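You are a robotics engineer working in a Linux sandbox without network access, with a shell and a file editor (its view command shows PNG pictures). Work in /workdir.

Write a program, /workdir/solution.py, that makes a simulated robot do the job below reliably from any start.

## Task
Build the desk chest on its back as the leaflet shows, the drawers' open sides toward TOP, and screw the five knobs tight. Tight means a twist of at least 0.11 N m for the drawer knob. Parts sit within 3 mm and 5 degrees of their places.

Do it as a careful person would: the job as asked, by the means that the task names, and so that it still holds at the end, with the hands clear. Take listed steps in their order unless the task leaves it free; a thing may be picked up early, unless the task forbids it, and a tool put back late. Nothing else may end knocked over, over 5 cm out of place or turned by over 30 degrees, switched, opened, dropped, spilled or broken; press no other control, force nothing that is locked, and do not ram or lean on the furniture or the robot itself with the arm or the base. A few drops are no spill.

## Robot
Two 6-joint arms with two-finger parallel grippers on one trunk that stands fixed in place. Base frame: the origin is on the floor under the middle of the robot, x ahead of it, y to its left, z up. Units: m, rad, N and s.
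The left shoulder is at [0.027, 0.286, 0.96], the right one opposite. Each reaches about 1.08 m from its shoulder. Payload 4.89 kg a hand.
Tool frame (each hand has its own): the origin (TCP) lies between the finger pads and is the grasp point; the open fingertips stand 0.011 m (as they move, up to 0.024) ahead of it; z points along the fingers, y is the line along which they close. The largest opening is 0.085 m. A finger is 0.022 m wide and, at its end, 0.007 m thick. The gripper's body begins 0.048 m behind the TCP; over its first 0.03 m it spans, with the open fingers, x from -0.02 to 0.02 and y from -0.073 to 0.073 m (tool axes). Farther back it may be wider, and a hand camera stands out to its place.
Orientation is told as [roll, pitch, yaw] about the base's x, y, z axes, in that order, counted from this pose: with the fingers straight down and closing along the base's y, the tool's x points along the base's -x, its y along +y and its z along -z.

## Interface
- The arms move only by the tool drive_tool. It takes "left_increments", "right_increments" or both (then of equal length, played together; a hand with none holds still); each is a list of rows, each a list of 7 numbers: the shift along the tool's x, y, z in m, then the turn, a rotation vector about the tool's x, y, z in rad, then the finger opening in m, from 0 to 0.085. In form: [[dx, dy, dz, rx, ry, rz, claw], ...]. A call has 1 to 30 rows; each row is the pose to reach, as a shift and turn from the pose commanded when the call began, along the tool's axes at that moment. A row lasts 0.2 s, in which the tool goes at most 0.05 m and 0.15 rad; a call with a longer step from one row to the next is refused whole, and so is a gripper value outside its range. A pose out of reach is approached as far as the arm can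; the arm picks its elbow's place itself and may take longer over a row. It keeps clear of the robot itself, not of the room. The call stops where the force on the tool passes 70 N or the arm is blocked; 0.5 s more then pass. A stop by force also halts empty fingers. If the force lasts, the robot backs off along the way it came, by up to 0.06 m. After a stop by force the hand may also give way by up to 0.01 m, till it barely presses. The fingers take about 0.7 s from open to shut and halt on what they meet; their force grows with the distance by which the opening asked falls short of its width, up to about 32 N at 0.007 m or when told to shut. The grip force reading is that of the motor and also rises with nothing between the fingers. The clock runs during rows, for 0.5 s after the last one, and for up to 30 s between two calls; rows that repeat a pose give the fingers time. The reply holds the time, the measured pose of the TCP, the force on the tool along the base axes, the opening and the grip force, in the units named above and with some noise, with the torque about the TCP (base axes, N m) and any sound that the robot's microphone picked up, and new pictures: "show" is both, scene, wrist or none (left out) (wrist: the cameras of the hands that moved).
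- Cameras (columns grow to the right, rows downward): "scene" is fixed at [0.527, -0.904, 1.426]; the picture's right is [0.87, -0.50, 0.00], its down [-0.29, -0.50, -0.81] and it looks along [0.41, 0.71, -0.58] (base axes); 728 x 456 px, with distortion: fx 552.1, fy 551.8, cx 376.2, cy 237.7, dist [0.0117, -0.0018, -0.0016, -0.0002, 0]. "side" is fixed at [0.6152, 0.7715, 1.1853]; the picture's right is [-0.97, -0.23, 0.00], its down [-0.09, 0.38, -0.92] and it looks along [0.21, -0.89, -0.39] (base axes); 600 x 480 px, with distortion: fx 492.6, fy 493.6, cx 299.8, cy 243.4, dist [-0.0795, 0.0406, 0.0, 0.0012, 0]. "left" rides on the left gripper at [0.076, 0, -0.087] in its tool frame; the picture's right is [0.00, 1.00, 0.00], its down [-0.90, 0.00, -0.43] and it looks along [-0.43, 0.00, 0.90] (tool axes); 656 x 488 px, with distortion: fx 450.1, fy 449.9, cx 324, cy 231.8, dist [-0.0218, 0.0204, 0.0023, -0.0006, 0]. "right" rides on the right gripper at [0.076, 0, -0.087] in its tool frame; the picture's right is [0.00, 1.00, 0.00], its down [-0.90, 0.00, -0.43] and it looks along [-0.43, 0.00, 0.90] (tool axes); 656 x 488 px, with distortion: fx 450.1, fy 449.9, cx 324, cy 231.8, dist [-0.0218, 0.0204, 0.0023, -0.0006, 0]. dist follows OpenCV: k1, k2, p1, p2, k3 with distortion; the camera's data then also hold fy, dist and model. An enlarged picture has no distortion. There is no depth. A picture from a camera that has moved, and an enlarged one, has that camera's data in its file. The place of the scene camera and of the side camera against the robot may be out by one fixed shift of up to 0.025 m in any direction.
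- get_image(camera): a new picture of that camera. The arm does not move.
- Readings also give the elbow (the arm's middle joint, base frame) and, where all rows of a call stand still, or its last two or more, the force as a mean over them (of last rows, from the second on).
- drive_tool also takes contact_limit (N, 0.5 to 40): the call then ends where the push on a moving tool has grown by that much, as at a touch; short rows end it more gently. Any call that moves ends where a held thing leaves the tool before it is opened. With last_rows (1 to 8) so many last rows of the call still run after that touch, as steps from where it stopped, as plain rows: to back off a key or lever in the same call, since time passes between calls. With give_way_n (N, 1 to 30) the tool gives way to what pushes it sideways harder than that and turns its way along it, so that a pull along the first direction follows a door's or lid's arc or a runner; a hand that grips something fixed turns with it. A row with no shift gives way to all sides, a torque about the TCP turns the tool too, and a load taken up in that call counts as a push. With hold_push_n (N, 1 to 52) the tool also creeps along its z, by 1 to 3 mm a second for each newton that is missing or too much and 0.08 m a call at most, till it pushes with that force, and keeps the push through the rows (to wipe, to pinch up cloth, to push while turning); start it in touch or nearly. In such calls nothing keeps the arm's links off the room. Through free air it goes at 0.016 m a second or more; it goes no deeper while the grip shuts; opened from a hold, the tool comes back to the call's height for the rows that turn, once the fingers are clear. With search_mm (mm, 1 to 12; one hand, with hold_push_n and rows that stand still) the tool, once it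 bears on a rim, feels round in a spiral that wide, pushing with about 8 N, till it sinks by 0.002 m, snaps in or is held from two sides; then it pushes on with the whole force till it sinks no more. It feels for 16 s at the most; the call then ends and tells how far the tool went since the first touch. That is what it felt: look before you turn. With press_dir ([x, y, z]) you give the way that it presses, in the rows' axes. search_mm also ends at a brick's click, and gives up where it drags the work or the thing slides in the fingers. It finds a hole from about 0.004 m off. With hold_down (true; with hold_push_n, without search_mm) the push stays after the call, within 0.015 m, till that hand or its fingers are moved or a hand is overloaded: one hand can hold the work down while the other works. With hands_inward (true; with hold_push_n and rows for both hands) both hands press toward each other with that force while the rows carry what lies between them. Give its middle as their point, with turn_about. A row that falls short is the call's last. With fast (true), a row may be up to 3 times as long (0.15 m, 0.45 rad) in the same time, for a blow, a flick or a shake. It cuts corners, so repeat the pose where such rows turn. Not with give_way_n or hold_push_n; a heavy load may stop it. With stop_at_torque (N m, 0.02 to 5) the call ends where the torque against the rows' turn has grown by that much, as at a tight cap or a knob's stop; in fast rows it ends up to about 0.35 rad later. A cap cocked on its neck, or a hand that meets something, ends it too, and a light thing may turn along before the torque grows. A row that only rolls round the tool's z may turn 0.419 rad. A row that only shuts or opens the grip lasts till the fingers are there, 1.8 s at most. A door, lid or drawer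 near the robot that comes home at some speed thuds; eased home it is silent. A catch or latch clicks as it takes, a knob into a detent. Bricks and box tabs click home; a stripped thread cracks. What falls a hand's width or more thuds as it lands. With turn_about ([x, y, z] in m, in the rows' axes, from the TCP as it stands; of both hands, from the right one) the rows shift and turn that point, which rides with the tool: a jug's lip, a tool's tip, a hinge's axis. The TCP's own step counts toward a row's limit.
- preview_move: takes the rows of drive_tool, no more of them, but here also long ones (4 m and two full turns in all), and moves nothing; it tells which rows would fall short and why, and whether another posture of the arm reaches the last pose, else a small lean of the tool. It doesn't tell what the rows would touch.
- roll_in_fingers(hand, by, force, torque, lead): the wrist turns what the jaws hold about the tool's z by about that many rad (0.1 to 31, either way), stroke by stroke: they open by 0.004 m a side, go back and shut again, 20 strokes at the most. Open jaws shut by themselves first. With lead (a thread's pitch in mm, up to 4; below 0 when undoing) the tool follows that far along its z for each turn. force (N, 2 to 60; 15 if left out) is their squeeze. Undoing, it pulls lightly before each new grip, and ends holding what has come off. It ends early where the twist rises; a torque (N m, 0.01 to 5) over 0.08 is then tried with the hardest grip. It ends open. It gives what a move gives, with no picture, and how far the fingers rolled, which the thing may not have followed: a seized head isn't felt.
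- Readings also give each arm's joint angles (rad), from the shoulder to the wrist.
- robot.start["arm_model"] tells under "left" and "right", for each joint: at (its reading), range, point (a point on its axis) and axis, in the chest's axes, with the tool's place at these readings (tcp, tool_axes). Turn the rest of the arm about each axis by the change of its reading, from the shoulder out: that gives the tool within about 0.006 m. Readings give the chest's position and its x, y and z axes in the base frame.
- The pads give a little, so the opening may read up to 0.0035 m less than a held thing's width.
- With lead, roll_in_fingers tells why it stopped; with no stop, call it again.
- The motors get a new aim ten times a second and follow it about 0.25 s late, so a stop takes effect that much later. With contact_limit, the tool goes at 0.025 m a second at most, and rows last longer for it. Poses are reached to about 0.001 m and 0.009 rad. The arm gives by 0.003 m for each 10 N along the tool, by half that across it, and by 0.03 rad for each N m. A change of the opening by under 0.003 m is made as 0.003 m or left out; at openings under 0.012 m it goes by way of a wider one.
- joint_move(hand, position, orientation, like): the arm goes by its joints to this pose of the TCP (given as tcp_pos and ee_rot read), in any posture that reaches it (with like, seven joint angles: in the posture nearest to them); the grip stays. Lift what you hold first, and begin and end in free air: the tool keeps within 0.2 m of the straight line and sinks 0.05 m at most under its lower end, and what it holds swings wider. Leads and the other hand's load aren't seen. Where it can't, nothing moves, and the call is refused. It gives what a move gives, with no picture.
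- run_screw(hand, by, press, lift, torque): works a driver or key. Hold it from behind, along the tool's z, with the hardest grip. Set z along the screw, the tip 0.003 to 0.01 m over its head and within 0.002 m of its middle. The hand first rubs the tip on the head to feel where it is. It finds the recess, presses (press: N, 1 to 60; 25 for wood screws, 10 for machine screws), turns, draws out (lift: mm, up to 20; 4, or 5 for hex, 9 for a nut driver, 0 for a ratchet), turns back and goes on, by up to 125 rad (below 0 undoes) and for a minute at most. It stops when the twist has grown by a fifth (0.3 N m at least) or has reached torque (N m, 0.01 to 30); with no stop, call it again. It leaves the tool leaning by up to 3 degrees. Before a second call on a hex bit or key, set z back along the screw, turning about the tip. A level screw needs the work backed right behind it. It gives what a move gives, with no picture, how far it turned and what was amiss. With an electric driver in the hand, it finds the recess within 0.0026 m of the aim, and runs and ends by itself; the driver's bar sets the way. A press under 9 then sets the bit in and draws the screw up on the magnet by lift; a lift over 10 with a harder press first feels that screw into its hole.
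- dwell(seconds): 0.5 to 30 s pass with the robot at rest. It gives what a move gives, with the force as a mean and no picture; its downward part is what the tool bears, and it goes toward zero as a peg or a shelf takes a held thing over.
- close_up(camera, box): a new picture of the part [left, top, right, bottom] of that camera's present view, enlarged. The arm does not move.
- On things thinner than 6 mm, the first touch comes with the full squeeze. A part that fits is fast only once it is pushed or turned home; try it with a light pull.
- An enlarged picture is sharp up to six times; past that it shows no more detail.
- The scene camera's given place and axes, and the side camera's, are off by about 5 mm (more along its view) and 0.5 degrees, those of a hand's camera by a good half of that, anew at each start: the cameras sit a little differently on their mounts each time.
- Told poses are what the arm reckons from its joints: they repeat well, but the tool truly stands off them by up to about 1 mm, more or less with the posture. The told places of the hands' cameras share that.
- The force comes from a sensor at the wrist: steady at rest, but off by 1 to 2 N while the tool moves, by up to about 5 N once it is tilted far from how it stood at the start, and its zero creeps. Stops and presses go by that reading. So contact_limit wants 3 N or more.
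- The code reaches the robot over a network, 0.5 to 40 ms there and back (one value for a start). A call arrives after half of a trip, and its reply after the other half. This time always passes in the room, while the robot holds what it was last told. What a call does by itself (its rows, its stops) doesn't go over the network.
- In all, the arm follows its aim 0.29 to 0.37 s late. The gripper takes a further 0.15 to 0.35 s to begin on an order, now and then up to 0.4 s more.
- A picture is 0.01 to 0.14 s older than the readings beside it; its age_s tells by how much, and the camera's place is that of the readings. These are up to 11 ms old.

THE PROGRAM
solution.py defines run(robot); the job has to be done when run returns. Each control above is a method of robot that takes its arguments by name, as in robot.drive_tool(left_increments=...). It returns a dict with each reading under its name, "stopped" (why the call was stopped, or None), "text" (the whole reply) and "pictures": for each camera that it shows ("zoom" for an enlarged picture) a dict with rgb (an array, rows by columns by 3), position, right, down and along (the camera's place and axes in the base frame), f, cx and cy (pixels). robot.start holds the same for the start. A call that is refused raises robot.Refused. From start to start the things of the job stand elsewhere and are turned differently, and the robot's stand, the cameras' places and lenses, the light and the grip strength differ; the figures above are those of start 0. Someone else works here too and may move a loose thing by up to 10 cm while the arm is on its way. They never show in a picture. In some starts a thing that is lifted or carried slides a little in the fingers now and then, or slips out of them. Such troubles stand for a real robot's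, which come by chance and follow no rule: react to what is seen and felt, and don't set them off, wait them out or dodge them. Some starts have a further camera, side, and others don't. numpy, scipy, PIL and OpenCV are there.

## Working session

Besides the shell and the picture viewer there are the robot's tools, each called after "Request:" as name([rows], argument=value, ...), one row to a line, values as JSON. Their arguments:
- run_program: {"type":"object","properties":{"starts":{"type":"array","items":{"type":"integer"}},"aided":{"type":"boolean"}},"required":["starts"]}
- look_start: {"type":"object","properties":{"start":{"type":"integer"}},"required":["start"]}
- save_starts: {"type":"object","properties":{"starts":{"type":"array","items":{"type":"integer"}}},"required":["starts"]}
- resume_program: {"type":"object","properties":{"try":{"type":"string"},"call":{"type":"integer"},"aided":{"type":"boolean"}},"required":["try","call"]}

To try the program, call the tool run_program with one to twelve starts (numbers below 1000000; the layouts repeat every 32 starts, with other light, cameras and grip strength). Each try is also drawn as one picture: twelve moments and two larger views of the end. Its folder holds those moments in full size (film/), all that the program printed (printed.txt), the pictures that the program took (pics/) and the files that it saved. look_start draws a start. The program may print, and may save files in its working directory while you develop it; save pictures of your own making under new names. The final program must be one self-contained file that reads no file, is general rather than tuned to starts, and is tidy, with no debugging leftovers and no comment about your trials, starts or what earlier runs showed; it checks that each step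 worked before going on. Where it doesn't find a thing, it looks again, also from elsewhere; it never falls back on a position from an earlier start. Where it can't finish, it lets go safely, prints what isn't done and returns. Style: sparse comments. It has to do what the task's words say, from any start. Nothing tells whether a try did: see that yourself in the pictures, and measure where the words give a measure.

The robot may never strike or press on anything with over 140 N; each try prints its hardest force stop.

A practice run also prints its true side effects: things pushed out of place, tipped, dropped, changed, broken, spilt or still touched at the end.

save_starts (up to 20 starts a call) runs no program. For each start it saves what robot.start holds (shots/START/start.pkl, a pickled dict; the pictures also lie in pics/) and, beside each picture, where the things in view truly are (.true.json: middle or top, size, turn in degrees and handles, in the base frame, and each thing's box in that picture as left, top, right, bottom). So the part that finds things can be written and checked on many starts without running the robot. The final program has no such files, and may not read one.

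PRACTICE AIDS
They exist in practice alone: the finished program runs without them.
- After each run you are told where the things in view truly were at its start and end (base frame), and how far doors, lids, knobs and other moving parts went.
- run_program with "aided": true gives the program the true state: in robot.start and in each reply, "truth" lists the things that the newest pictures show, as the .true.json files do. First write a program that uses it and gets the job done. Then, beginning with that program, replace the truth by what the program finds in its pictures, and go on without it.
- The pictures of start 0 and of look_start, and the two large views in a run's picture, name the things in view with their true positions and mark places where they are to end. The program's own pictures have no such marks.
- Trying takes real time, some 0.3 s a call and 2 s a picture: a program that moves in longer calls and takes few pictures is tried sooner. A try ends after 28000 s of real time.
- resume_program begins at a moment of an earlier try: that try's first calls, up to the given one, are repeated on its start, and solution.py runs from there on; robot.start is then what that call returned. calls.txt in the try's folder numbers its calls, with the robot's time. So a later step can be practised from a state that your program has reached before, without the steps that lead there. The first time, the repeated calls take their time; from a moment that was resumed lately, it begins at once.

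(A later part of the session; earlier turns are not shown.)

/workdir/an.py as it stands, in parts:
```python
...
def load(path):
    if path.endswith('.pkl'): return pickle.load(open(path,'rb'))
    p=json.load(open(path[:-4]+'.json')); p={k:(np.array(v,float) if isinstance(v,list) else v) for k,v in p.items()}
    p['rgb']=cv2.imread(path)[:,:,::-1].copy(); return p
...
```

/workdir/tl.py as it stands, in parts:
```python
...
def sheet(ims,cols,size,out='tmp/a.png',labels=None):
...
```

```bash
cd /workdir && grep -B16 -A2 "check 131_home_l foot" runs/055_start160/log.txt | cut -c1-175;  python3 - <<'E'
import sys; sys.path.insert(0,'.')
from tl import *
import glob
ims=[];lab=[]
for run,n0 in (('055_start160',131),('055_start164',131),('055_start165',110)):
  for n in list(range(n0-3,n0+8))+[n0+12,n0+20,n0+30]:
    f=glob.glob(f'runs/{run}/{n:03d}_*.pkl')[0]; d=pickle.load(open(f,'rb')); T=d['truth']; T=T if isinstance(T,list) else T['things']
    print(f[-15:-4],[t['centre'][2] for t in T if 'foot' in t['name'] and t['centre'][0]>0.9],end=' ')
    if n in(n0-1,n0): ims.append(cv2.imread(f[:-4]+'.png')); lab.append(f[9:])
  print()
sheet(ims,3,(560,420),labels=lab)
E
```

```text
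    379 l t790 4 T[-0.1653  0.2949  0.0845][-0.   -0.57  0.01] e [ 0.1  0.1 -0.5 -0.3 -1.1  0.6] F [0.7 1.1 0.1] M [-0.13  0.13 -0.12] b0.04 g 0.0281 m0.328 
    380 l t795 20 T[0.0813 0.123  0.1803][ 0.   -0.52  0.  ] e [ 0.1 -0.5 -1.3  1.5  4.   0.6] F [0.1 0.7 0.3] M [-0.11  0.08 -0.08] b0.05 g 0.0281 m0.012 
 regard 127 True s0.69/0.69 d[-1.  -0.3 -0.1][  1 -20   0] TAKEN truth[ 0  0 -1] y-90.0 t3
    383 l t798 1 T[0.0816 0.1236 0.1602][-0.   -0.53  0.  ] e [ 0.   0.1 -0.7 -0.3  3.   0.6] F [0.7 0.9 0.7] M [-0.13  0.17 -0.1 ] b0.03 g 0.0281 m0.016 
    384 l t800 6 T[0.0814 0.1234 0.1603][-0.   -0.53  0.  ] e [-0.2 -0.2 -0.6 -0.3  0.9  0.6] F [0.5 0.6 0.3] M [-0.09  0.12 -0.07] b0.04 g 0.0281 m0.017 
    385 l t802 7 T[0.082  0.1234 0.155 ][-0.   -0.54  0.  ] e [ 0.4 -0.1  0.1 -2.  -3.  -0.4] F [2.6 0.1 2.6] M [-0.03 -0.   -0.03] b-0.52 g 0.0281 m0.018 
    386 l t804 5 T[0.0821 0.1234 0.1518][-0.   -0.53  0.  ] e [ 0.5 -0.1 -1.1 -0.3  1.   0.6] F [1.1 0.7 0.4] M [-0.11  0.12 -0.08] b-0.05 g 0.0281 m0.017 
    387 l t806 5 T[0.0822 0.1233 0.1506][-0.   -0.53  0.  ] e [ 0.6 -0.2 -0.3 -0.3  1.   0.6] F [1.3 0.8 0.8] M [-0.14  0.15 -0.09] b-0.07 g 0.0281 m0.017 
    388 l t808 5 T[0.0819 0.1232 0.1483][-0.   -0.54 -0.  ] e [ 0.3 -0.3 -0.6 -0.3 -3.  -1.4] F [2.5 1.1 0.9] M [-0.05 -0.01 -0.05] b-0.39 g 0.0281 m0.018 
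 regard 129 True s0.65/0.68 d[ 0.5 -0.3 -0.8][  0 -36   0] TAKEN truth[ 0  0 -1] y-90.0 t2
    391 l t815 12 T[0.0819 0.1234 0.0945][-0.   -0.54  0.  ] e [ 0.4 -0.1  0.9 -0.3 -1.   0.6] F [-0.2  0.9  3.5] M [-0.07  0.02 -0.07] b-0.21 g 0.0281 m0.022 
    392 l t816 1 T[0.0819 0.1234 0.0942][-0.   -0.54  0.  ] e [ 0.4 -0.1 -1.3 -0.3 -1.   0.6] F [-0.   0.6  1.4] M [-0.05 -0.   -0.06] b-0.10 g 0.0281 m0.022 
    393 l t818 1 T[0.082  0.1234 0.0954][-0.   -0.54  0.  ] e [ 0.5 -0.1 -0.1 -0.3 -1.1  0.6] F [0.4 0.8 1.2] M [-0.1   0.14 -0.11] b0.00 g 0.0481 m0.022 
    394 l t820 5 T[0.0555 0.1237 0.1373][-0.   -0.54 -0.  ] e [-0.5  0.1 -1.2 -0.3 -1.1 -1.4] F [0.2 0.5 0.6] M [-0.08  0.1  -0.08] b0.03 g 0.0481 m0.043 
    395 l t823 12 T[0.0253 0.2006 0.2539][-0.13 -0.26 -0.89] e [-0.2 -0.  -0.5 -0.8  1.3  1.9] F [0.3 0.3 0.3] M [-0.04  0.05 -0.06] b-0.01 g 0.0849 m0.019 
    397 l t827 11 T[-0.0117  0.1139  0.2537][ 0.02 -0.28  0.1 ] e [-0.3  0.1 -0.7  6.5 -1.3 -1.7] F [0.9 0.1 0.3] M [-0.04  0.15 -0.02] b0.01 g 0.0849 m0.019 
 check 131_home_l foot seated s0.49 vis0.31 d[-1.2 -0.7 -1.3][-10  12   4] truth[ 2  1 23] y-90.0 t2
    399 l t829 1 T[-0.0116  0.114   0.2538][ 0.02 -0.28  0.09] e [-0.1  0.2 -0.4  4.6 -0.9 -2.2] F [0.9 0.4 0.4] M [-0.08  0.16 -0.04] b0.02 g 0.0849 m0.019 
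ADVANCE call 399 open 10
/128_held_l [0.868, 0.792] /129_held_r [0.868, 0.792] /130_home_l [0.814, 0.792] /131_home_l [0.814, 0.792] 132_study_l [0.814, 0.792] 133_study_r [0.814, 0.792] 134_study_r [0.814, 0.792] /135_take_r [0.814, 0.792] /136_held_r [0.814, 0.792] /137_held_l [0.814, 0.792] /138_held_r [0.793, 0.792] 143_study_r [0.792, 0.792] /151_stud_r [0.792, 0.792] /161_held_l [0.792, 0.792] 
/128_held_l [0.869, 0.792] /129_held_r [0.869, 0.792] /130_home_l [0.805, 0.792] /131_home_l [0.805, 0.792] 132_study_l [0.805, 0.792] 133_study_r [0.805, 0.792] 134_study_r [0.805, 0.792] 135_study_r [0.805, 0.792] /136_take_r [0.805, 0.792] /137_held_r [0.805, 0.792] /138_held_l [0.805, 0.792] 143_study_r [0.792, 0.792] /151_stud_r [0.792, 0.792] /161_take_r [0.792, 0.792] 
/107_held_r [0.87] /108_held_l [0.87] /109_home_r [0.801] /110_home_r [0.801] 111_study_r [0.801] 112_study_l [0.801] 113_study_l [0.801] /114_take_l [0.801] /115_held_l [0.902, 0.801] /116_held_r [0.902, 0.801] /117_held_l [0.869, 0.792] 122_study_r [0.792, 0.792] /130_stud_r [0.792, 0.792] /140_stud_r [0.792, 0.792] 
```

View /workdir/tmp/a.png

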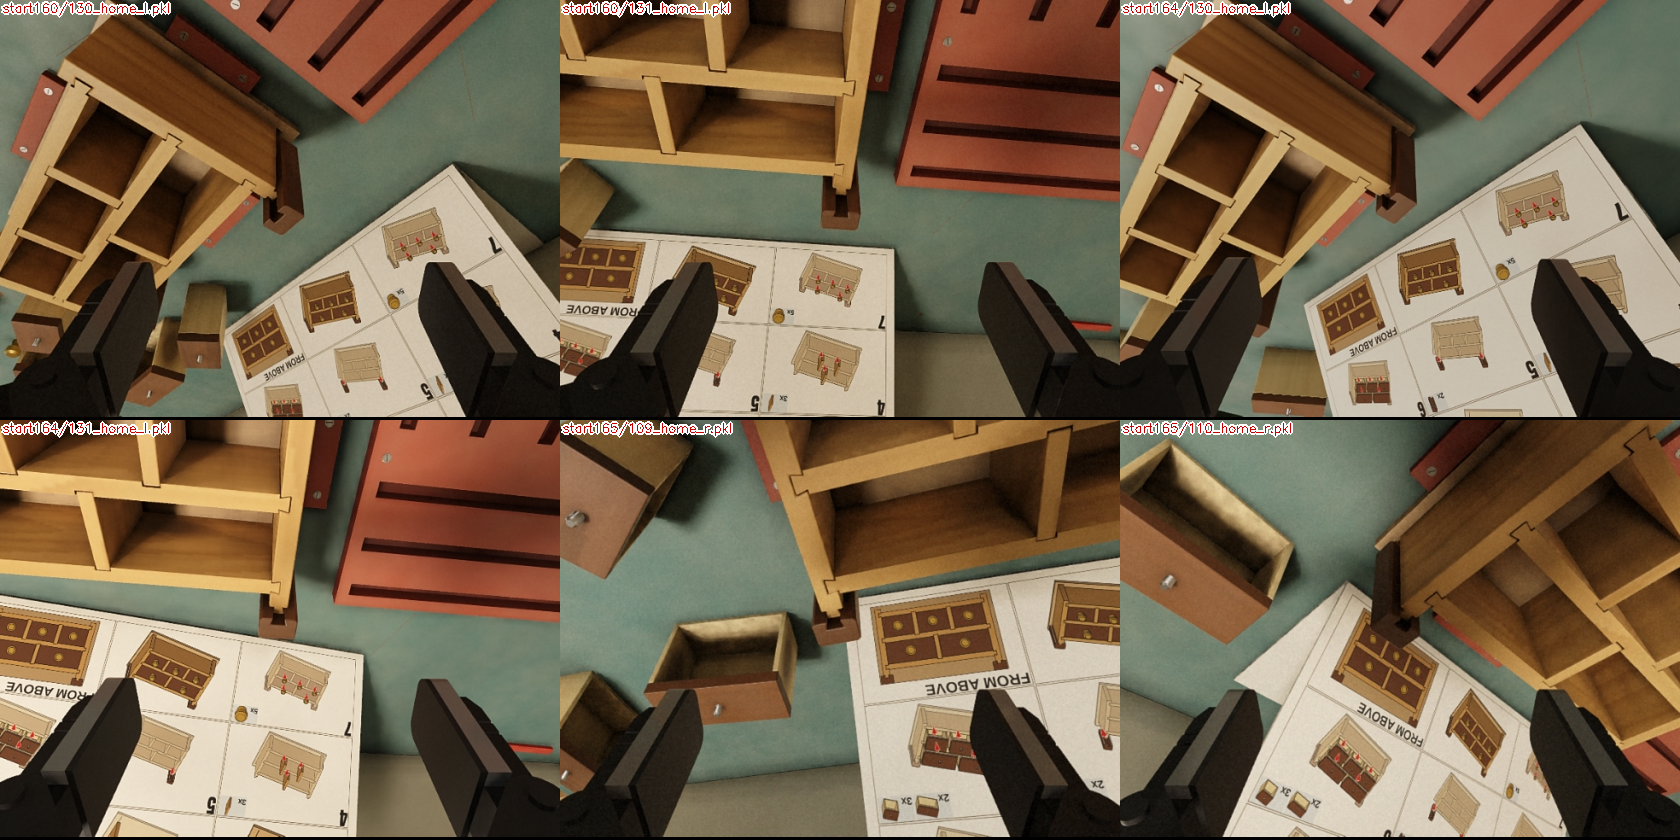

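```bash
cd /workdir && wc -l src/*.py && cat src/g_bench.py
```

```text
   172 src/a_base.py
   148 src/b_shapes.py
   453 src/c_vision.py
   221 src/d_arm.py
   173 src/dev.py
    90 src/e_station.py
   274 src/f_plan.py
   261 src/g_bench.py
   167 src/h_moves.py
    91 src/i_drag.py
    95 src/i_knobs.py
   158 src/j_job.py
    11 src/x1.py
     4 src/x2.py
     1 src/x3.py
    14 src/x4.py
    23 src/x5.py
    10 src/x6.py
     1 src/x7.py
     8 src/x8.py
  2375 total


# ---------------------------------------------------------------- what is where

class Seat:
    def __init__(self, name, shape, x, y, yaw=0.0, turn=0):
        self.name, self.shape = name, shape
        self.pose = upright((x, y, RIM + shape.height / 2 * (1 if shape is KNOB else -1)), yaw) @ HALF_TURNS[turn]


class Thing:
    """While it is lost, its pose only tells where to begin the search. A drawer is sure once its open side was seen."""

    def __init__(self, seats, pose, lost=False):
        self.shape, self.seats, self.seat, self.misses = seats[0].shape, seats, None, 0
        self.found_at(pose)
        self.lost = lost

    def found_at(self, pose):
        self.pose, self.lost, self.sure = pose, False, self.shape not in DRAWERS


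CELLS = [(WIDE, 0.026, 0.061), (WIDE, 0.026, -0.061), (SMALL, -0.037, 0.081), (SMALL, -0.037, 0), (SMALL, -0.037, -0.081)]
STEPS = [
    [Seat("right side", SIDE, 0, -0.1235), Seat("left side", SIDE, 0, 0.1235, turn=1)],
    [Seat("floor", FLOOR, 0.0575, 0, PI / 2), Seat("top", TOP, -0.0685, 0, PI / 2), Seat("shelf", SHELF, -0.0055, 0, PI / 2)],
    [Seat("right divider", DIVIDER, -0.037, -0.0405), Seat("left divider", DIVIDER, -0.037, 0.0405),
     Seat("lower divider", DIVIDER, 0.026, 0)],
    [Seat("right foot", FOOT, 0.0865, -0.1235), Seat("left foot", FOOT, 0.0865, 0.1235)],
    [Seat(f"drawer {k}", shape, x, y, -PI / 2) for k, (shape, x, y) in enumerate(CELLS, 1)],
    [Seat(f"knob {k}", KNOB, x, y) for k, (_, x, y) in enumerate(CELLS, 1)],
]
RACK_SLOTS = [(-0.1095, 0.365), (-0.1095, 0.420), (0.011, 0.320), (0.061, 0.320), (0.111, 0.320),
              (-0.064, 0.206), (-0.064, 0.258), (-0.064, 0.310), (-0.159, 0.225), (-0.159, 0.295)]
LOOSE_AREA = np.array([0.03, -0.22, 0]), (0.3, 0.42)
SURVEY = [(-0.08, -0.05, 0.3, 1.3), (0.08, -0.15, 0.5, 1.25), (-0.02, -0.42, 0, 1.3), (0.12, -0.42, -0.3, 1.1),
          (0, -0.25, -0.7, 1.15)]
ROUND = [(0, 1.45), (-0.55, 0.9), (-1.1, 1.2), (0, 0.85), (0.55, 1.15), (1.1, 0.9), (1.5, 1.25)]
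WALL = block((0.36, 0.45), (-0.9, 0.9), (0, 0.8))


class Bench:
    """The two arms, and what is known to stand on the bench."""

    def __init__(self, robot):
        self.arms = self.left, self.right = Arm(robot, "left"), Arm(robot, "right")
        self.parked, self.leaflet, self.things, self.reserved = None, None, [], []
        for seat, (x, y) in zip(itertools.chain(*STEPS), RACK_SLOTS):
            self.things.append(Thing([seat], frame((x, y, 0.004 + seat.shape.height / 2) - place(seat.pose)) @ seat.pose))
        for step in STEPS[-2:]:
            for shape in (seat.shape for seat in step):
                self.things.append(Thing([seat for seat in step if seat.shape is shape], frame(LOOSE_AREA[0]), lost=True))

    def known(self, but=None):
        things = [(thing.shape, thing.pose) for thing in self.things if not thing.lost and thing is not but]
        return things + ([] if self.leaflet is None else [(LEAFLET, self.leaflet)])

    def boxes(self, but=None):
        unseen = [block((0.14, 0.4), (-0.65, 0.65), (0, 0.26))] if self.leaflet is None else []
        return FIXTURES + [WALL] + unseen + [box for shape, T in self.known(but) for box in shape.boxes(T)]

    def lost(self):
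        return sorted((thing for thing in self.things if thing.lost), key=lambda thing: -norm(thing.shape.body.half))

    def free_spots(self, thing, rest):
        """Poses on the open bench for a thing that lies as in rest, and what each costs."""
        x, y, yaw = table(np.arange(-0.2, 0.11, 0.025), np.arange(-0.56, 0.56, 0.04), np.arange(8) * PI / 4).T
        poses = upright(vectors(x, y, 0), yaw) @ rest
        points = carry(poses, thing.shape.core)
        room = clearance(points, 0.004, self.boxes(thing)[1:] + self.reserved, 0.07)
        inside = np.min(BENCH.half[:2] - abs(points[..., :2] - place(BENCH.pose)[:2]), (1, 2))
        way = sum(norm(place(poses) - place(T), axis=1) for T in (thing.pose, thing.pose, thing.seats[0].pose))
        way += 6 * (norm(poses - thing.pose, axis=1) @ (1, 1, 1, 10) < 1)
        free = (room > 0.012) & (inside > 0.04)
        return poses[free], 0.015 / room[free] + (0.1 if thing.shape is KNOB else 0.03) / inside[free] + 0.5 * way[free]

    def park(self, arm):
        """Takes the hand out of the way, to where its camera overlooks the station."""
        x, y, z = carry(inv(arm.station), arm.shoulder + (0.47, 0.03 * arm.side, 0.08))
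        arm.travel(tool((x, y, z), math.atan2(-y, -x), -0.7), self.boxes(), claw=OPEN, stay=2)

    def clear_for(self, arm):
        other = self.left if arm is self.right else self.right
        if other is not self.parked:
            self.park(other)
            other.watch(0.08 * Y)
        self.parked = other
        return arm

    def nearer(self, point):
        return self.clear_for(min(self.arms, key=lambda arm: norm(point - arm.base) + 0.1 * (arm is self.parked)))

    def look(self, arm, target, distance, swing, dip, screens=()):
        """A view from about the wanted direction, or from the nearest one that is in reach and open; if there is one."""
        tries = table((0, 0.3, -0.3, 0.6, -0.6, 1, -1), (0, -0.15, 0.15, -0.3, 0.3, -0.45), (0, 0.05, 0.1, 0.2, 0.3))
        poses = np.array([camera_pose(target, distance + extra, arm.heading(target) + swing + aside, dip + steeper)
                          for aside, steeper, extra in tries])
        rays = carry(poses, (0.076, 0, -0.087)) - target
        costs = abs(tries) @ (1, 2, 4) + 1.5 * np.any([ray_hits(box, target, rays) < 1 for box in screens], 0)
        boxes = self.boxes()
        able = (arm.spare(poses) > 0.015) & (arm.room(poses, OPEN, boxes + [BLANKET], far=0.04) > 0.03)
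        for T in poses[able][np.argsort(costs[able], kind="stable")]:
            if arm.route(arm.goal, T, boxes) is not None:
                arm.travel(T, boxes, claw=OPEN, stay=2)
                return [arm.look()]
        return []

    def look_round(self, centre, distance, sides, thing=None):
        arm = self.nearer(centre)
        screens = [box for shape, T in self.known(thing) for box in shape.boxes(T)] if thing else ()
        return [view for swing, dip in sides for view in self.look(arm, centre, distance, swing, dip, screens)]

    def locate_station(self, arm):
        """Finds the station, then measures it and the hand's camera from many sides. Gives the views."""
        self.clear_for(arm)
        for view in (view for y in (0, 0.15, -0.15, 0.3, -0.3) for view in self.look(arm, y * Y, 0.6, -arm.heading(y * Y), 1.15)):
            score, found = spot_station(view)
            if score > 0.5:
                arm.station = arm.station @ found
                break
        else:
            raise Trouble("the back panel is not to be seen")
        views, good, middle = [], 0, np.array([-0.02, 0.04 + 0.06 * arm.side, PANEL_TOP])
        for farther in (0, 0.04):
            for swing, dip, distance in ((0, 1.1, 0.36), (0.6, 0.85, 0.42), (1.2, 1.25, 0.3), (0.5, 1.5, 0.28), (-0.1, 0.8, 0.36),
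                                         (-0.5, 1.45, 0.4), (-1.2, 1.2, 0.3), (-0.7, 0.9, 0.34)):
                views += self.look(arm, middle, distance + farther, swing, dip)
                good = fit_frames(arm, views, 0.015 if good < 10 else 0.008)
            if fit_frames(arm, views, 0.004) >= 28:
                arm.cast, arm.squints = colour_cast(views), []
                return views
        raise Trouble("the screws of the jig are not to be seen")

    def check(self, thing, views):
        """Fits a thing's pose anew. If the views show that it is not there, it counts as lost."""
        scene, shape = Scene(views, self.known(thing)), thing.shape
        if scene.tally(shape.edges, thing.pose)[1] > 0.08:
            T = scene.knob_at(place(thing.pose)) if shape is KNOB and not thing.seat else scene.refine(shape, thing.pose)
            thing.lost = scene.score(shape, T) < (0.3 if thing.seat else 0.37)
            if thing.seat and (thing.lost or not sits(T, thing.seat)):
                thing.seat = None
            if not thing.lost and not thing.seat:
                thing.pose = T
        return not thing.lost

    def locate_stud(self, arm, seat):
        """The foot of the stud over a cell, if its drawer is home."""
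        front, eyes, studs = place(seat.pose) * (1, 1, 0) + RIM * Z, [], []
        for view in (view for swing in (-0.5, 0.5, 0, 1, -1) for view in self.look(arm, front, 0.22, swing, 1.1)):
            stud = find_stud(view, front)
            if stud is not None:
                eyes.append(view.eye)
                studs.append(stud)
                slopes = (np.array(eyes) - studs)[:, :2] / (np.array(eyes) - studs)[:, 2:]
                slopes -= slopes.mean(0)
                if norm(slopes) > 0.2:
                    rise = -np.sum(slopes * (np.array(studs) - front)[:, :2]) / np.sum(slopes ** 2)
                    if abs(rise) < 0.0025:
                        return np.mean(studs, 0)
        return None

    def confirm(self, thing, seat):
        """Looks whether the thing is home in the seat, and notes it."""
        thing.seat, thing.pose, before = seat, seat.pose, thing.pose
        top = place(seat.pose) * (1, 1, 0) + RIM * Z
        if thing.shape not in DRAWERS:
            self.check(thing, self.look_round(top, 0.2 + norm(thing.shape.body.half), [(-0.5, 1.0), (0.5, 1.0)]))
        elif self.locate_stud(self.nearer(top), seat) is None:
            thing.seat = None
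        if not thing.seat and thing.pose is seat.pose:
            thing.pose = before
        return bool(thing.seat)

    def study(self, thing):
        """Looks closely at a thing before it is taken; for a drawer, until its open side is clear."""
        shape, views = thing.shape, []
        target = place(thing.pose) + 0.6 * (abs(thing.pose[2, :3]) @ shape.body.half) * Z
        ahead = self.nearer(target).heading(target)
        first = np.clip(wrap(2 * (math.atan2(thing.pose[1, 1], thing.pose[0, 1]) - ahead)) / 2, -0.9, 0.9)
        distance = 0.2 + norm(shape.body.half)
        for sides in [(first, 0.9), (first - math.copysign(1, first), 1.1)], [(first, 0.7)], [(1.2, 0.8)], [(-1.2, 0.8)]:
            views += self.look_round(target, distance, sides, thing)
            if not self.check(thing, views):
                raise Trouble(f"a {shape.name} is no longer where it was")
            if shape not in DRAWERS or not ready(shape, thing.pose):
                return
            scene = Scene(views, self.known(thing))
            votes = scene.open_side(shape, thing.pose)
            if votes >= 2 - thing.sure or votes <= -2:
                thing.pose, thing.sure = scene.refine(shape, thing.pose @ HALF_TURNS[0 if votes > 0 else 3]), True
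                return
        if not thing.sure:
            thing.pose = scene.variant(shape, thing.pose)

    def survey(self):
        """Looks over the loose drawers and knobs, and finds those that stand on the bench; a faint find stays lost."""
        arm = self.clear_for(self.right)
        views = [view for x, y, heading, dip in SURVEY
                 for view in self.look(arm, np.array([x, y, 0]), 0.5, heading - arm.heading((x, y)), dip)]
        for thing in self.things[len(RACK_SLOTS):]:
            if not thing.lost and not thing.seat:
                self.check(thing, views)
        for shape in (WIDE, SMALL, KNOB):
            missing, scene = [thing for thing in self.lost() if thing.shape is shape], Scene(views, self.known())
            if missing:
                if shape is KNOB:
                    poses = map(scene.knob_at, scene.brass_spots(*LOOSE_AREA, 0.02))
                else:
                    poses = [scene.variant(shape, scene.refine(shape, T)) for T in scene.standing_drawers(shape, *LOOSE_AREA)]
                for score, T in scene.ranked(shape, poses):
                    if missing and score > 0.4 and Scene([], self.known()).fits(shape, T):
                        thing = missing.pop()
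                        thing.found_at(T)
                        thing.lost = score < (0.45 if shape is KNOB else 0.55)

    def search(self, views, centre):
        """Searches the views for what is lost, and makes sure of it from close by."""
        for thing in self.lost():
            for score, T in Scene(views, self.known()).search(thing.shape, centre, 0.19)[:1]:
                if score > 0.35:
                    size = norm(thing.shape.body.half)
                    scene = Scene(self.look_round(place(T), 0.2 + size, ROUND[::2], thing), self.known())
                    fits = [(scene.score(thing.shape, T), T)] + scene.search(thing.shape, place(T), 0.03 + size)
                    score, T = max(fits, key=lambda fit: fit[0])
                    if score > (0.44 if norm(place(T - thing.pose)[:2]) < 0.1 else 0.5):
                        thing.found_at(T)

    def review(self, centre):
        """Looks at a place from many sides, checks what should be there and searches for what is lost."""
        centre = np.array([*centre[:2], 0.03])
        views = self.look_round(centre, 0.38, ROUND)
        self.search(views, centre)
        firm = any(thing.seat and thing.shape in BOARDS for thing in self.things)
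        near = [thing for thing in self.things
                if not (thing.lost or firm and thing.seat) and norm(place(thing.pose) - centre) < 0.25]
        if not all([self.check(thing, views) for thing in near]):
            self.search(views, centre)

    def find_lost(self):
        """Searches the whole bench, beginning where the thing was last seen."""
        if any(thing.shape is KNOB or thing.shape in DRAWERS for thing in self.lost()):
            self.survey()
        for thing in self.lost():
            centres = table((-0.11, 0.16), np.arange(-0.5, 0.51, 0.2), 0)
            for centre in [place(thing.pose), *sorted(centres, key=lambda centre: norm(centre - place(thing.pose)))]:
                if thing.lost:
                    self.review(centre)


def sits(T, seat):
    """Whether a thing at T is home."""
    miss = inv(seat.pose) @ T
    swing = math.acos(min(1, miss[2, 2])) if seat.shape is KNOB else norm(turn_of(miss))
    return norm(place(miss)) < 0.003 and swing < (0.3 if seat.shape is KNOB else 0.07)


def guided(thing, seat):
    """Whether the thing is on its way into the seat."""
    misses = inv(seat.pose) @ likenesses(seat.shape, thing.pose)
    depth = 0.0075 if seat.shape is KNOB else max(seat.shape.guide - 0.004, 0.0025)
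    return any(norm(miss[:2, 3]) < 0.005 and abs(miss[2, 3]) < depth and norm(turn_of(miss)) < 0.15 for miss in misses)
```

```bash
cd /workdir && cat src/h_moves.py && cat tl.py && cat b.sh sub.py
```

```text
# ---------------------------------------------------------------- taking and putting

NUDGES = np.array([(0, 0), (1.5, 0), (-1.5, 0), (0, 1.5), (0, -1.5), (1.5, 1.5), (-1.5, -1.5), (1.5, -1.5), (-1.5, 1.5),
                   (3, 0), (-3, 0), (0, 3), (0, -3)]) / 1000


def in_pads(T):
    """The part of a small move that is left once the pads have centred and squared what is between them."""
    return frame(place(T) * (1, 0, 1), turn_of(T) * Y)


def close_on(arm, thing, grip, T):
    """Goes in with open fingers and grips."""
    start, opening = arm.goal, arm.claw
    arm.move(backed(T))
    touched = arm.move(T, step=0.005, contact_limit=10)
    miss = inv(T) @ arm.pose
    if not touched or miss[2, 3] > -0.003:
        if touched:
            arm.move(shifted(arm.goal, z=0.001))
            miss = inv(T) @ arm.pose
        arm.grip(0)
        if -0.004 < arm.gap - grip.width < 0.003:
            arm.load, arm.hold, arm.width = thing, grip.hold @ in_pads(miss), grip.width
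            return
        arm.grip(opening)
    arm.move(start, step=0.01)
    raise Trouble(f"the fingers did not get hold of a {thing.shape.name}")


def opening_at(arm, T, width, boxes):
    return min(OPEN, width + next((slack for slack in (0.02, 0.015) if arm.room(T, width, boxes, slack) > 0.003), SLACK))


def take(bench, thing, grip, lift=True):
    arm, shape = bench.clear_for(grip.arm), thing.shape
    opening = opening_at(arm, grip.tool, grip.width, bench.boxes(thing))
    arm.travel(approach(grip, bench.boxes()), bench.boxes(), claw=opening, stay=2)
    scene = Scene([arm.look()], bench.known(thing))
    freedom = (0.0003, 0.0003, 0, 0, 0, 0 if shape is KNOB else 0.005)
    seen = scene.refine(shape, grip.pose, freedom, level_axes(grip.pose), (8, 6, 4, 3, 2))
    if scene.tally(shape.edges, seen)[1] > 0.04 and scene.score(shape, seen) < 0.25:
        thing.lost = True
        raise Trouble(f"a {shape.name} is no longer where it was")
    close_on(arm, thing, grip, seen @ inv(grip.pose) @ grip.tool)
    if lift and arm.move(shifted(arm.goal, z=LIFT), step=0.005, contact_limit=35):
        arm.move(shifted(arm.goal, z=-0.002))
        let_go(bench, arm)
        raise Trouble(f"a {shape.name} is stuck")


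def regard(bench, arm):
    """Sees with both cameras how the load sits in the fingers. Tells whether it is where it was thought to be."""
    views = [arm.look(), bench.parked.watch(place(arm.pose @ inv(arm.hold)))]
    views[1].hide(arm.pose, arm.gap)
    shape, scene, hand = arm.load.shape, Scene(views, bench.known(arm.load)), views[0].tool
    x, z, turn = table(np.arange(-6, 7) * 0.002, np.arange(-2, 12) * 0.002, np.arange(-18, 19) * 0.02).T
    poses = hand @ frame(vectors(x, 0, z), vectors(0, turn, 0)) @ inv(arm.hold)
    fits = [scene.refine(shape, T, (0.002, 0.0005, 0.002, 0.003, 0.03, 0.003), arm.hold)
            for T in [hand @ inv(arm.hold), *scene.best(shape.edges[::3], poses, 3)]]
    scores = [scene.match(shape.edges, T) - 0.05 * (k > 0) for k, T in enumerate(fits)]
    moved = in_pads(inv(fits[np.argmax(scores)] @ arm.hold) @ hand)
    slip = max(norm(place(moved)), norm(turn_of(moved)) * norm(shape.body.half))
    if max(scores) > 0.25:
        trust = 1 if slip > 0.002 else 0.5
        arm.hold = arm.hold @ frame(trust * place(moved), trust * turn_of(moved))
    return max(scores) > 0.25 and slip < 0.002


def let_go(bench, arm):
    thing, arm.load = arm.load, None
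    thing.pose = arm.pose @ inv(arm.hold)
    arm.grip(opening_at(arm, arm.pose, arm.width, bench.boxes(thing)))
    arm.move(backed(arm.goal), step=0.012)


def bring(bench, arm, T):
    """Carries the load to a little over T."""
    arm.travel(shifted(T, z=0.025) @ arm.hold, bench.boxes(arm.load), stay=2)
    regard(bench, arm)


def set_down(bench, arm, T):
    bring(bench, arm, T)
    arm.move(shifted(T, z=0.008) @ arm.hold, step=0.01)
    arm.move(shifted(T, z=-0.008) @ arm.hold, step=0.003, contact_limit=4)
    let_go(bench, arm)


def unload(bench, arm):
    """Sets the load down on the best free spot, however it is held."""
    holds, options = holds_at(arm.hold[None], arm.width, place(arm.hold)[None], 0), []
    for rest in rests_of(arm.load.shape)[0]:
        poses, costs = bench.free_spots(arm.load, rest)
        costs = costs + strain(arm, poses[:, None] @ holds.pose, holds, bench.boxes(arm.load))[:, 0]
        options += [(costs.min(), poses[costs.argmin()])] if len(costs) else []
    if not options:
        raise Trouble(f"there is no free spot for a {arm.load.shape.name}")
    set_down(bench, arm, min(options, key=lambda option: option[0])[1])


def spiral(T, size):
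    shares = np.arange(1, 21) / 20
    return list(shifted(T, size * shares * np.cos(5 * PI * shares), size * shares * np.sin(5 * PI * shares)))


def enter(arm, T, guide, lever):
    """Lowers the load into the mouth of its guides, rubbing it about where it bears on them. Tells whether it went in."""
    arm.settle(shifted(T, z=guide + 0.004), lever)
    arm.rest(6)
    weight, moment = arm.force[2], arm.wrist_moment

    def bears():
        tipping = lever > 0.075 and abs((arm.wrist_moment - moment) @ T[:3, 1]) > 0.09
        return tipping or arm.force[2] - weight > np.clip(0.15 / lever, 1.5, 5)

    for depth in np.unique(np.minimum(np.arange(1, 5) * 0.002, 0.7 * guide)):
        low = shifted(T, z=guide - depth)
        arm.move(low, step=0.002, stay=4)
        for size in (0.0015, 0.0028):
            if bears():
                arm.drive(spiral(low, size) + [low] * 6)
        if bears():
            return False
    return True


def slide(arm, T, press):
    """Pushes the load down its guides, yielding to them sideways."""
    for limit in (8, 12):
        drift = place(arm.pose) - place(arm.goal)
        T = shifted(T, *drift[:2] * (abs(drift[:2]) > 0.0007))
        arm.move(shifted(T, z=-press), step=0.005, contact_limit=limit)
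        left = arm.pose[2, 3] - T[2, 3]
        arm.move(shifted(T, z=left + 0.001))
        if left < 0.0025:
            break


def put_in(bench, arm, seat):
    """Slides the load into its seat. Where the fingers have no room, it glides the last bit by itself."""
    thing, guide = arm.load, seat.shape.guide
    bring(bench, arm, shifted(seat.pose, z=guide))
    for x, y in NUDGES:
        T = shifted(seat.pose, x, y) @ arm.hold
        entered = enter(arm, T, guide, norm(seat.shape.body.half[:2]))
        if regard(bench, arm) and entered:
            early, = headroom(*arm.balls(T[None], arm.width, SLACK), bench.boxes(thing), 0.003, 0.001, guide / 2)
            slide(arm, shifted(T, z=early), 0 if early else 0.005)
            return let_go(bench, arm)
        arm.move(shifted(T, z=guide + 0.012), step=0.004)
    raise Trouble(f"the {seat.name} does not go in")


def press_home(bench, thing):
    """Presses with a fingertip on the higher end of a thing that may stand proud in its guides."""
    ends = carry(thing.pose @ thing.shape.body.pose, table((-0.7, 0.7), 0, (-1, 1)) * thing.shape.body.half)
    x, y, z = ends[ends[:, 2].argmax()]
    arm = bench.nearer((x, y, z))
    yaw, pitch = table(arm.heading((x, y)) + np.array([0, 0.5, -0.5]), (0, -0.2, -0.4, -0.6)).T
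    tools = shifted(backed(tool((x, y, RIM), yaw, pitch), fingertip(0)), z=-0.011 * np.sin(pitch))
    T = tools[np.argmax(np.minimum(arm.spare(shifted(tools, z=z - RIM + 0.03)), arm.spare(tools)).clip(max=0.02) + 0.001 * pitch)]
    arm.travel(shifted(T, z=z - RIM + 0.025), bench.boxes(), claw=0)
    arm.move(shifted(T, z=-0.004), step=0.005, contact_limit=15)
    arm.move(shifted(arm.goal, z=0.04))
import sys, glob, pickle, types, os, time, re
src=''.join(open('/workdir/src/'+f).read() for f in sorted(os.listdir('/workdir/src')) if f[1]=='_' and f.endswith('.py'))
open('/workdir/tmp/_all.py','w').write(src); exec(compile(src,'/workdir/tmp/_all.py','exec'))
np.set_printoptions(suppress=True, linewidth=200, precision=4)
def loadv(f,station=None,mount=None):
    d=pickle.load(open(f[:-4]+'.pkl','rb')); p=dict(d['picture']); p['rgb']=cv2.imread(f[:-4]+'.png')[:,:,::-1].copy()
    a=types.SimpleNamespace(station=d['station'] if station is None else station,mount=d['mount'] if mount is None else mount,cast=d['cast'] if 'cast' in d else cast_of(f),camera=d['camera'] if 'camera' in d else inv(d['station']@d['tool'])@told_pose(p),gap=d.get('gap',0.085),pose=d.get('tool',np.eye(4)))
    a.told=d['station']@d['tool'] if len(d.get('state',{}).get('arms',[[]])[0])==6 else told_pose(p)@inv(a.camera)
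    v=View(p,a); v.d=d; v.name=f; T=d['truth']; v.truth=T if isinstance(T,list) or T is None else T['things']; return v
class FakeRobot:
    def __init__(s,n=0): s.start=pickle.load(open(f'/workdir/shots/{n}/start.pkl','rb'))
def draw(sight,shape,T,k=3,pad=15,dots=True):
    v=sight.view; px,_,ok=sight.trace(shape.edges,T); lo=np.maximum(px.min(0)-pad,0).astype(int); hi=np.minimum(px.max(0)+pad,v.size).astype(int)
    if (hi-lo).min()<4: return np.zeros((10,10,3),np.uint8)
    im=cv2.resize((255*(v.rgb[lo[1]:hi[1],lo[0]:hi[0],::-1].clip(0,255)/255)**0.8).astype(np.uint8),None,fx=k,fy=k,interpolation=cv2.INTER_CUBIC)
    if dots:
        for p in px[ok]: cv2.circle(im,tuple((((p-lo+0.5)*k-0.5)*16).astype(int).tolist()),20,(255,255,0),-1,cv2.LINE_AA,4)
    return im
def sheet(ims,cols,size,out='tmp/a.png',labels=None):
    cells=[]
    for i,im in enumerate(ims):
        s=min(size[0]/im.shape[1],size[1]/im.shape[0]); r=cv2.resize(im,None,fx=s,fy=s,interpolation=cv2.INTER_AREA); c=np.zeros((size[1],size[0],3),np.uint8); c[:r.shape[0],:r.shape[1]]=r[:size[1],:size[0]]
        if labels: cv2.putText(c,labels[i],(2,12),0,0.42,(255,255,255),3); cv2.putText(c,labels[i],(2,12),0,0.42,(0,0,200),1)
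        cells.append(c)
    while len(cells)%cols: cells.append(cells[0]*0)
    cv2.imwrite(out,np.vstack([np.hstack(cells[i:i+cols]) for i in range(0,len(cells),cols)]))

_casts={}
def cast_of(f):
    key=os.path.dirname(f),f[-5]
    if key not in _casts:
        _casts[key]=np.zeros(2)
        fs=sorted(glob.glob(key[0]+f'/*_cal_{key[1]}.png'))[1:9]
        if fs:
            last=pickle.load(open(fs[-1][:-4]+'.pkl','rb'))
            _casts[key]=colour_cast([loadv(g,last['station'],last['mount']) for g in fs])
        else: _casts[key]=np.array([0.13,0.29])
    return _casts[key]
def bench_at(f):
    st=pickle.load(open(f,'rb')); st=st.get('state',st); seats=list(itertools.chain(*STEPS)); job=Job(FakeRobot()); b=job.bench; b.leaflet=st['leaflet']
    for a,v in zip(b.arms,st['arms']): a.station,a.mount,a.aim=v[:3]; a.told=a.aim
    for t,(p,l,s) in zip(b.things,st['things']): t.pose,t.lost,t.seat,t.sure=p,l,None if s is None else seats[s],True
    return job,b
#!/bin/bash
# b.sh [experiment] : builds solution.py with debug hooks
cd /workdir; cat src/?_*.py src/dev.py ${1:+src/$1.py} > solution.py; python3 -c "import ast;ast.parse(open('solution.py').read())"
def sub(f,a,b,n=1):
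    f=f if '/' in f else [g for g in __import__('glob').glob('/workdir/src/'+f+'*.py')][0]
    s=open(f).read(); assert a in s,(f,a); assert n==0 or s.count(a)==1,('many',f,a); open(f,'w').write(s.replace(a,b))
```

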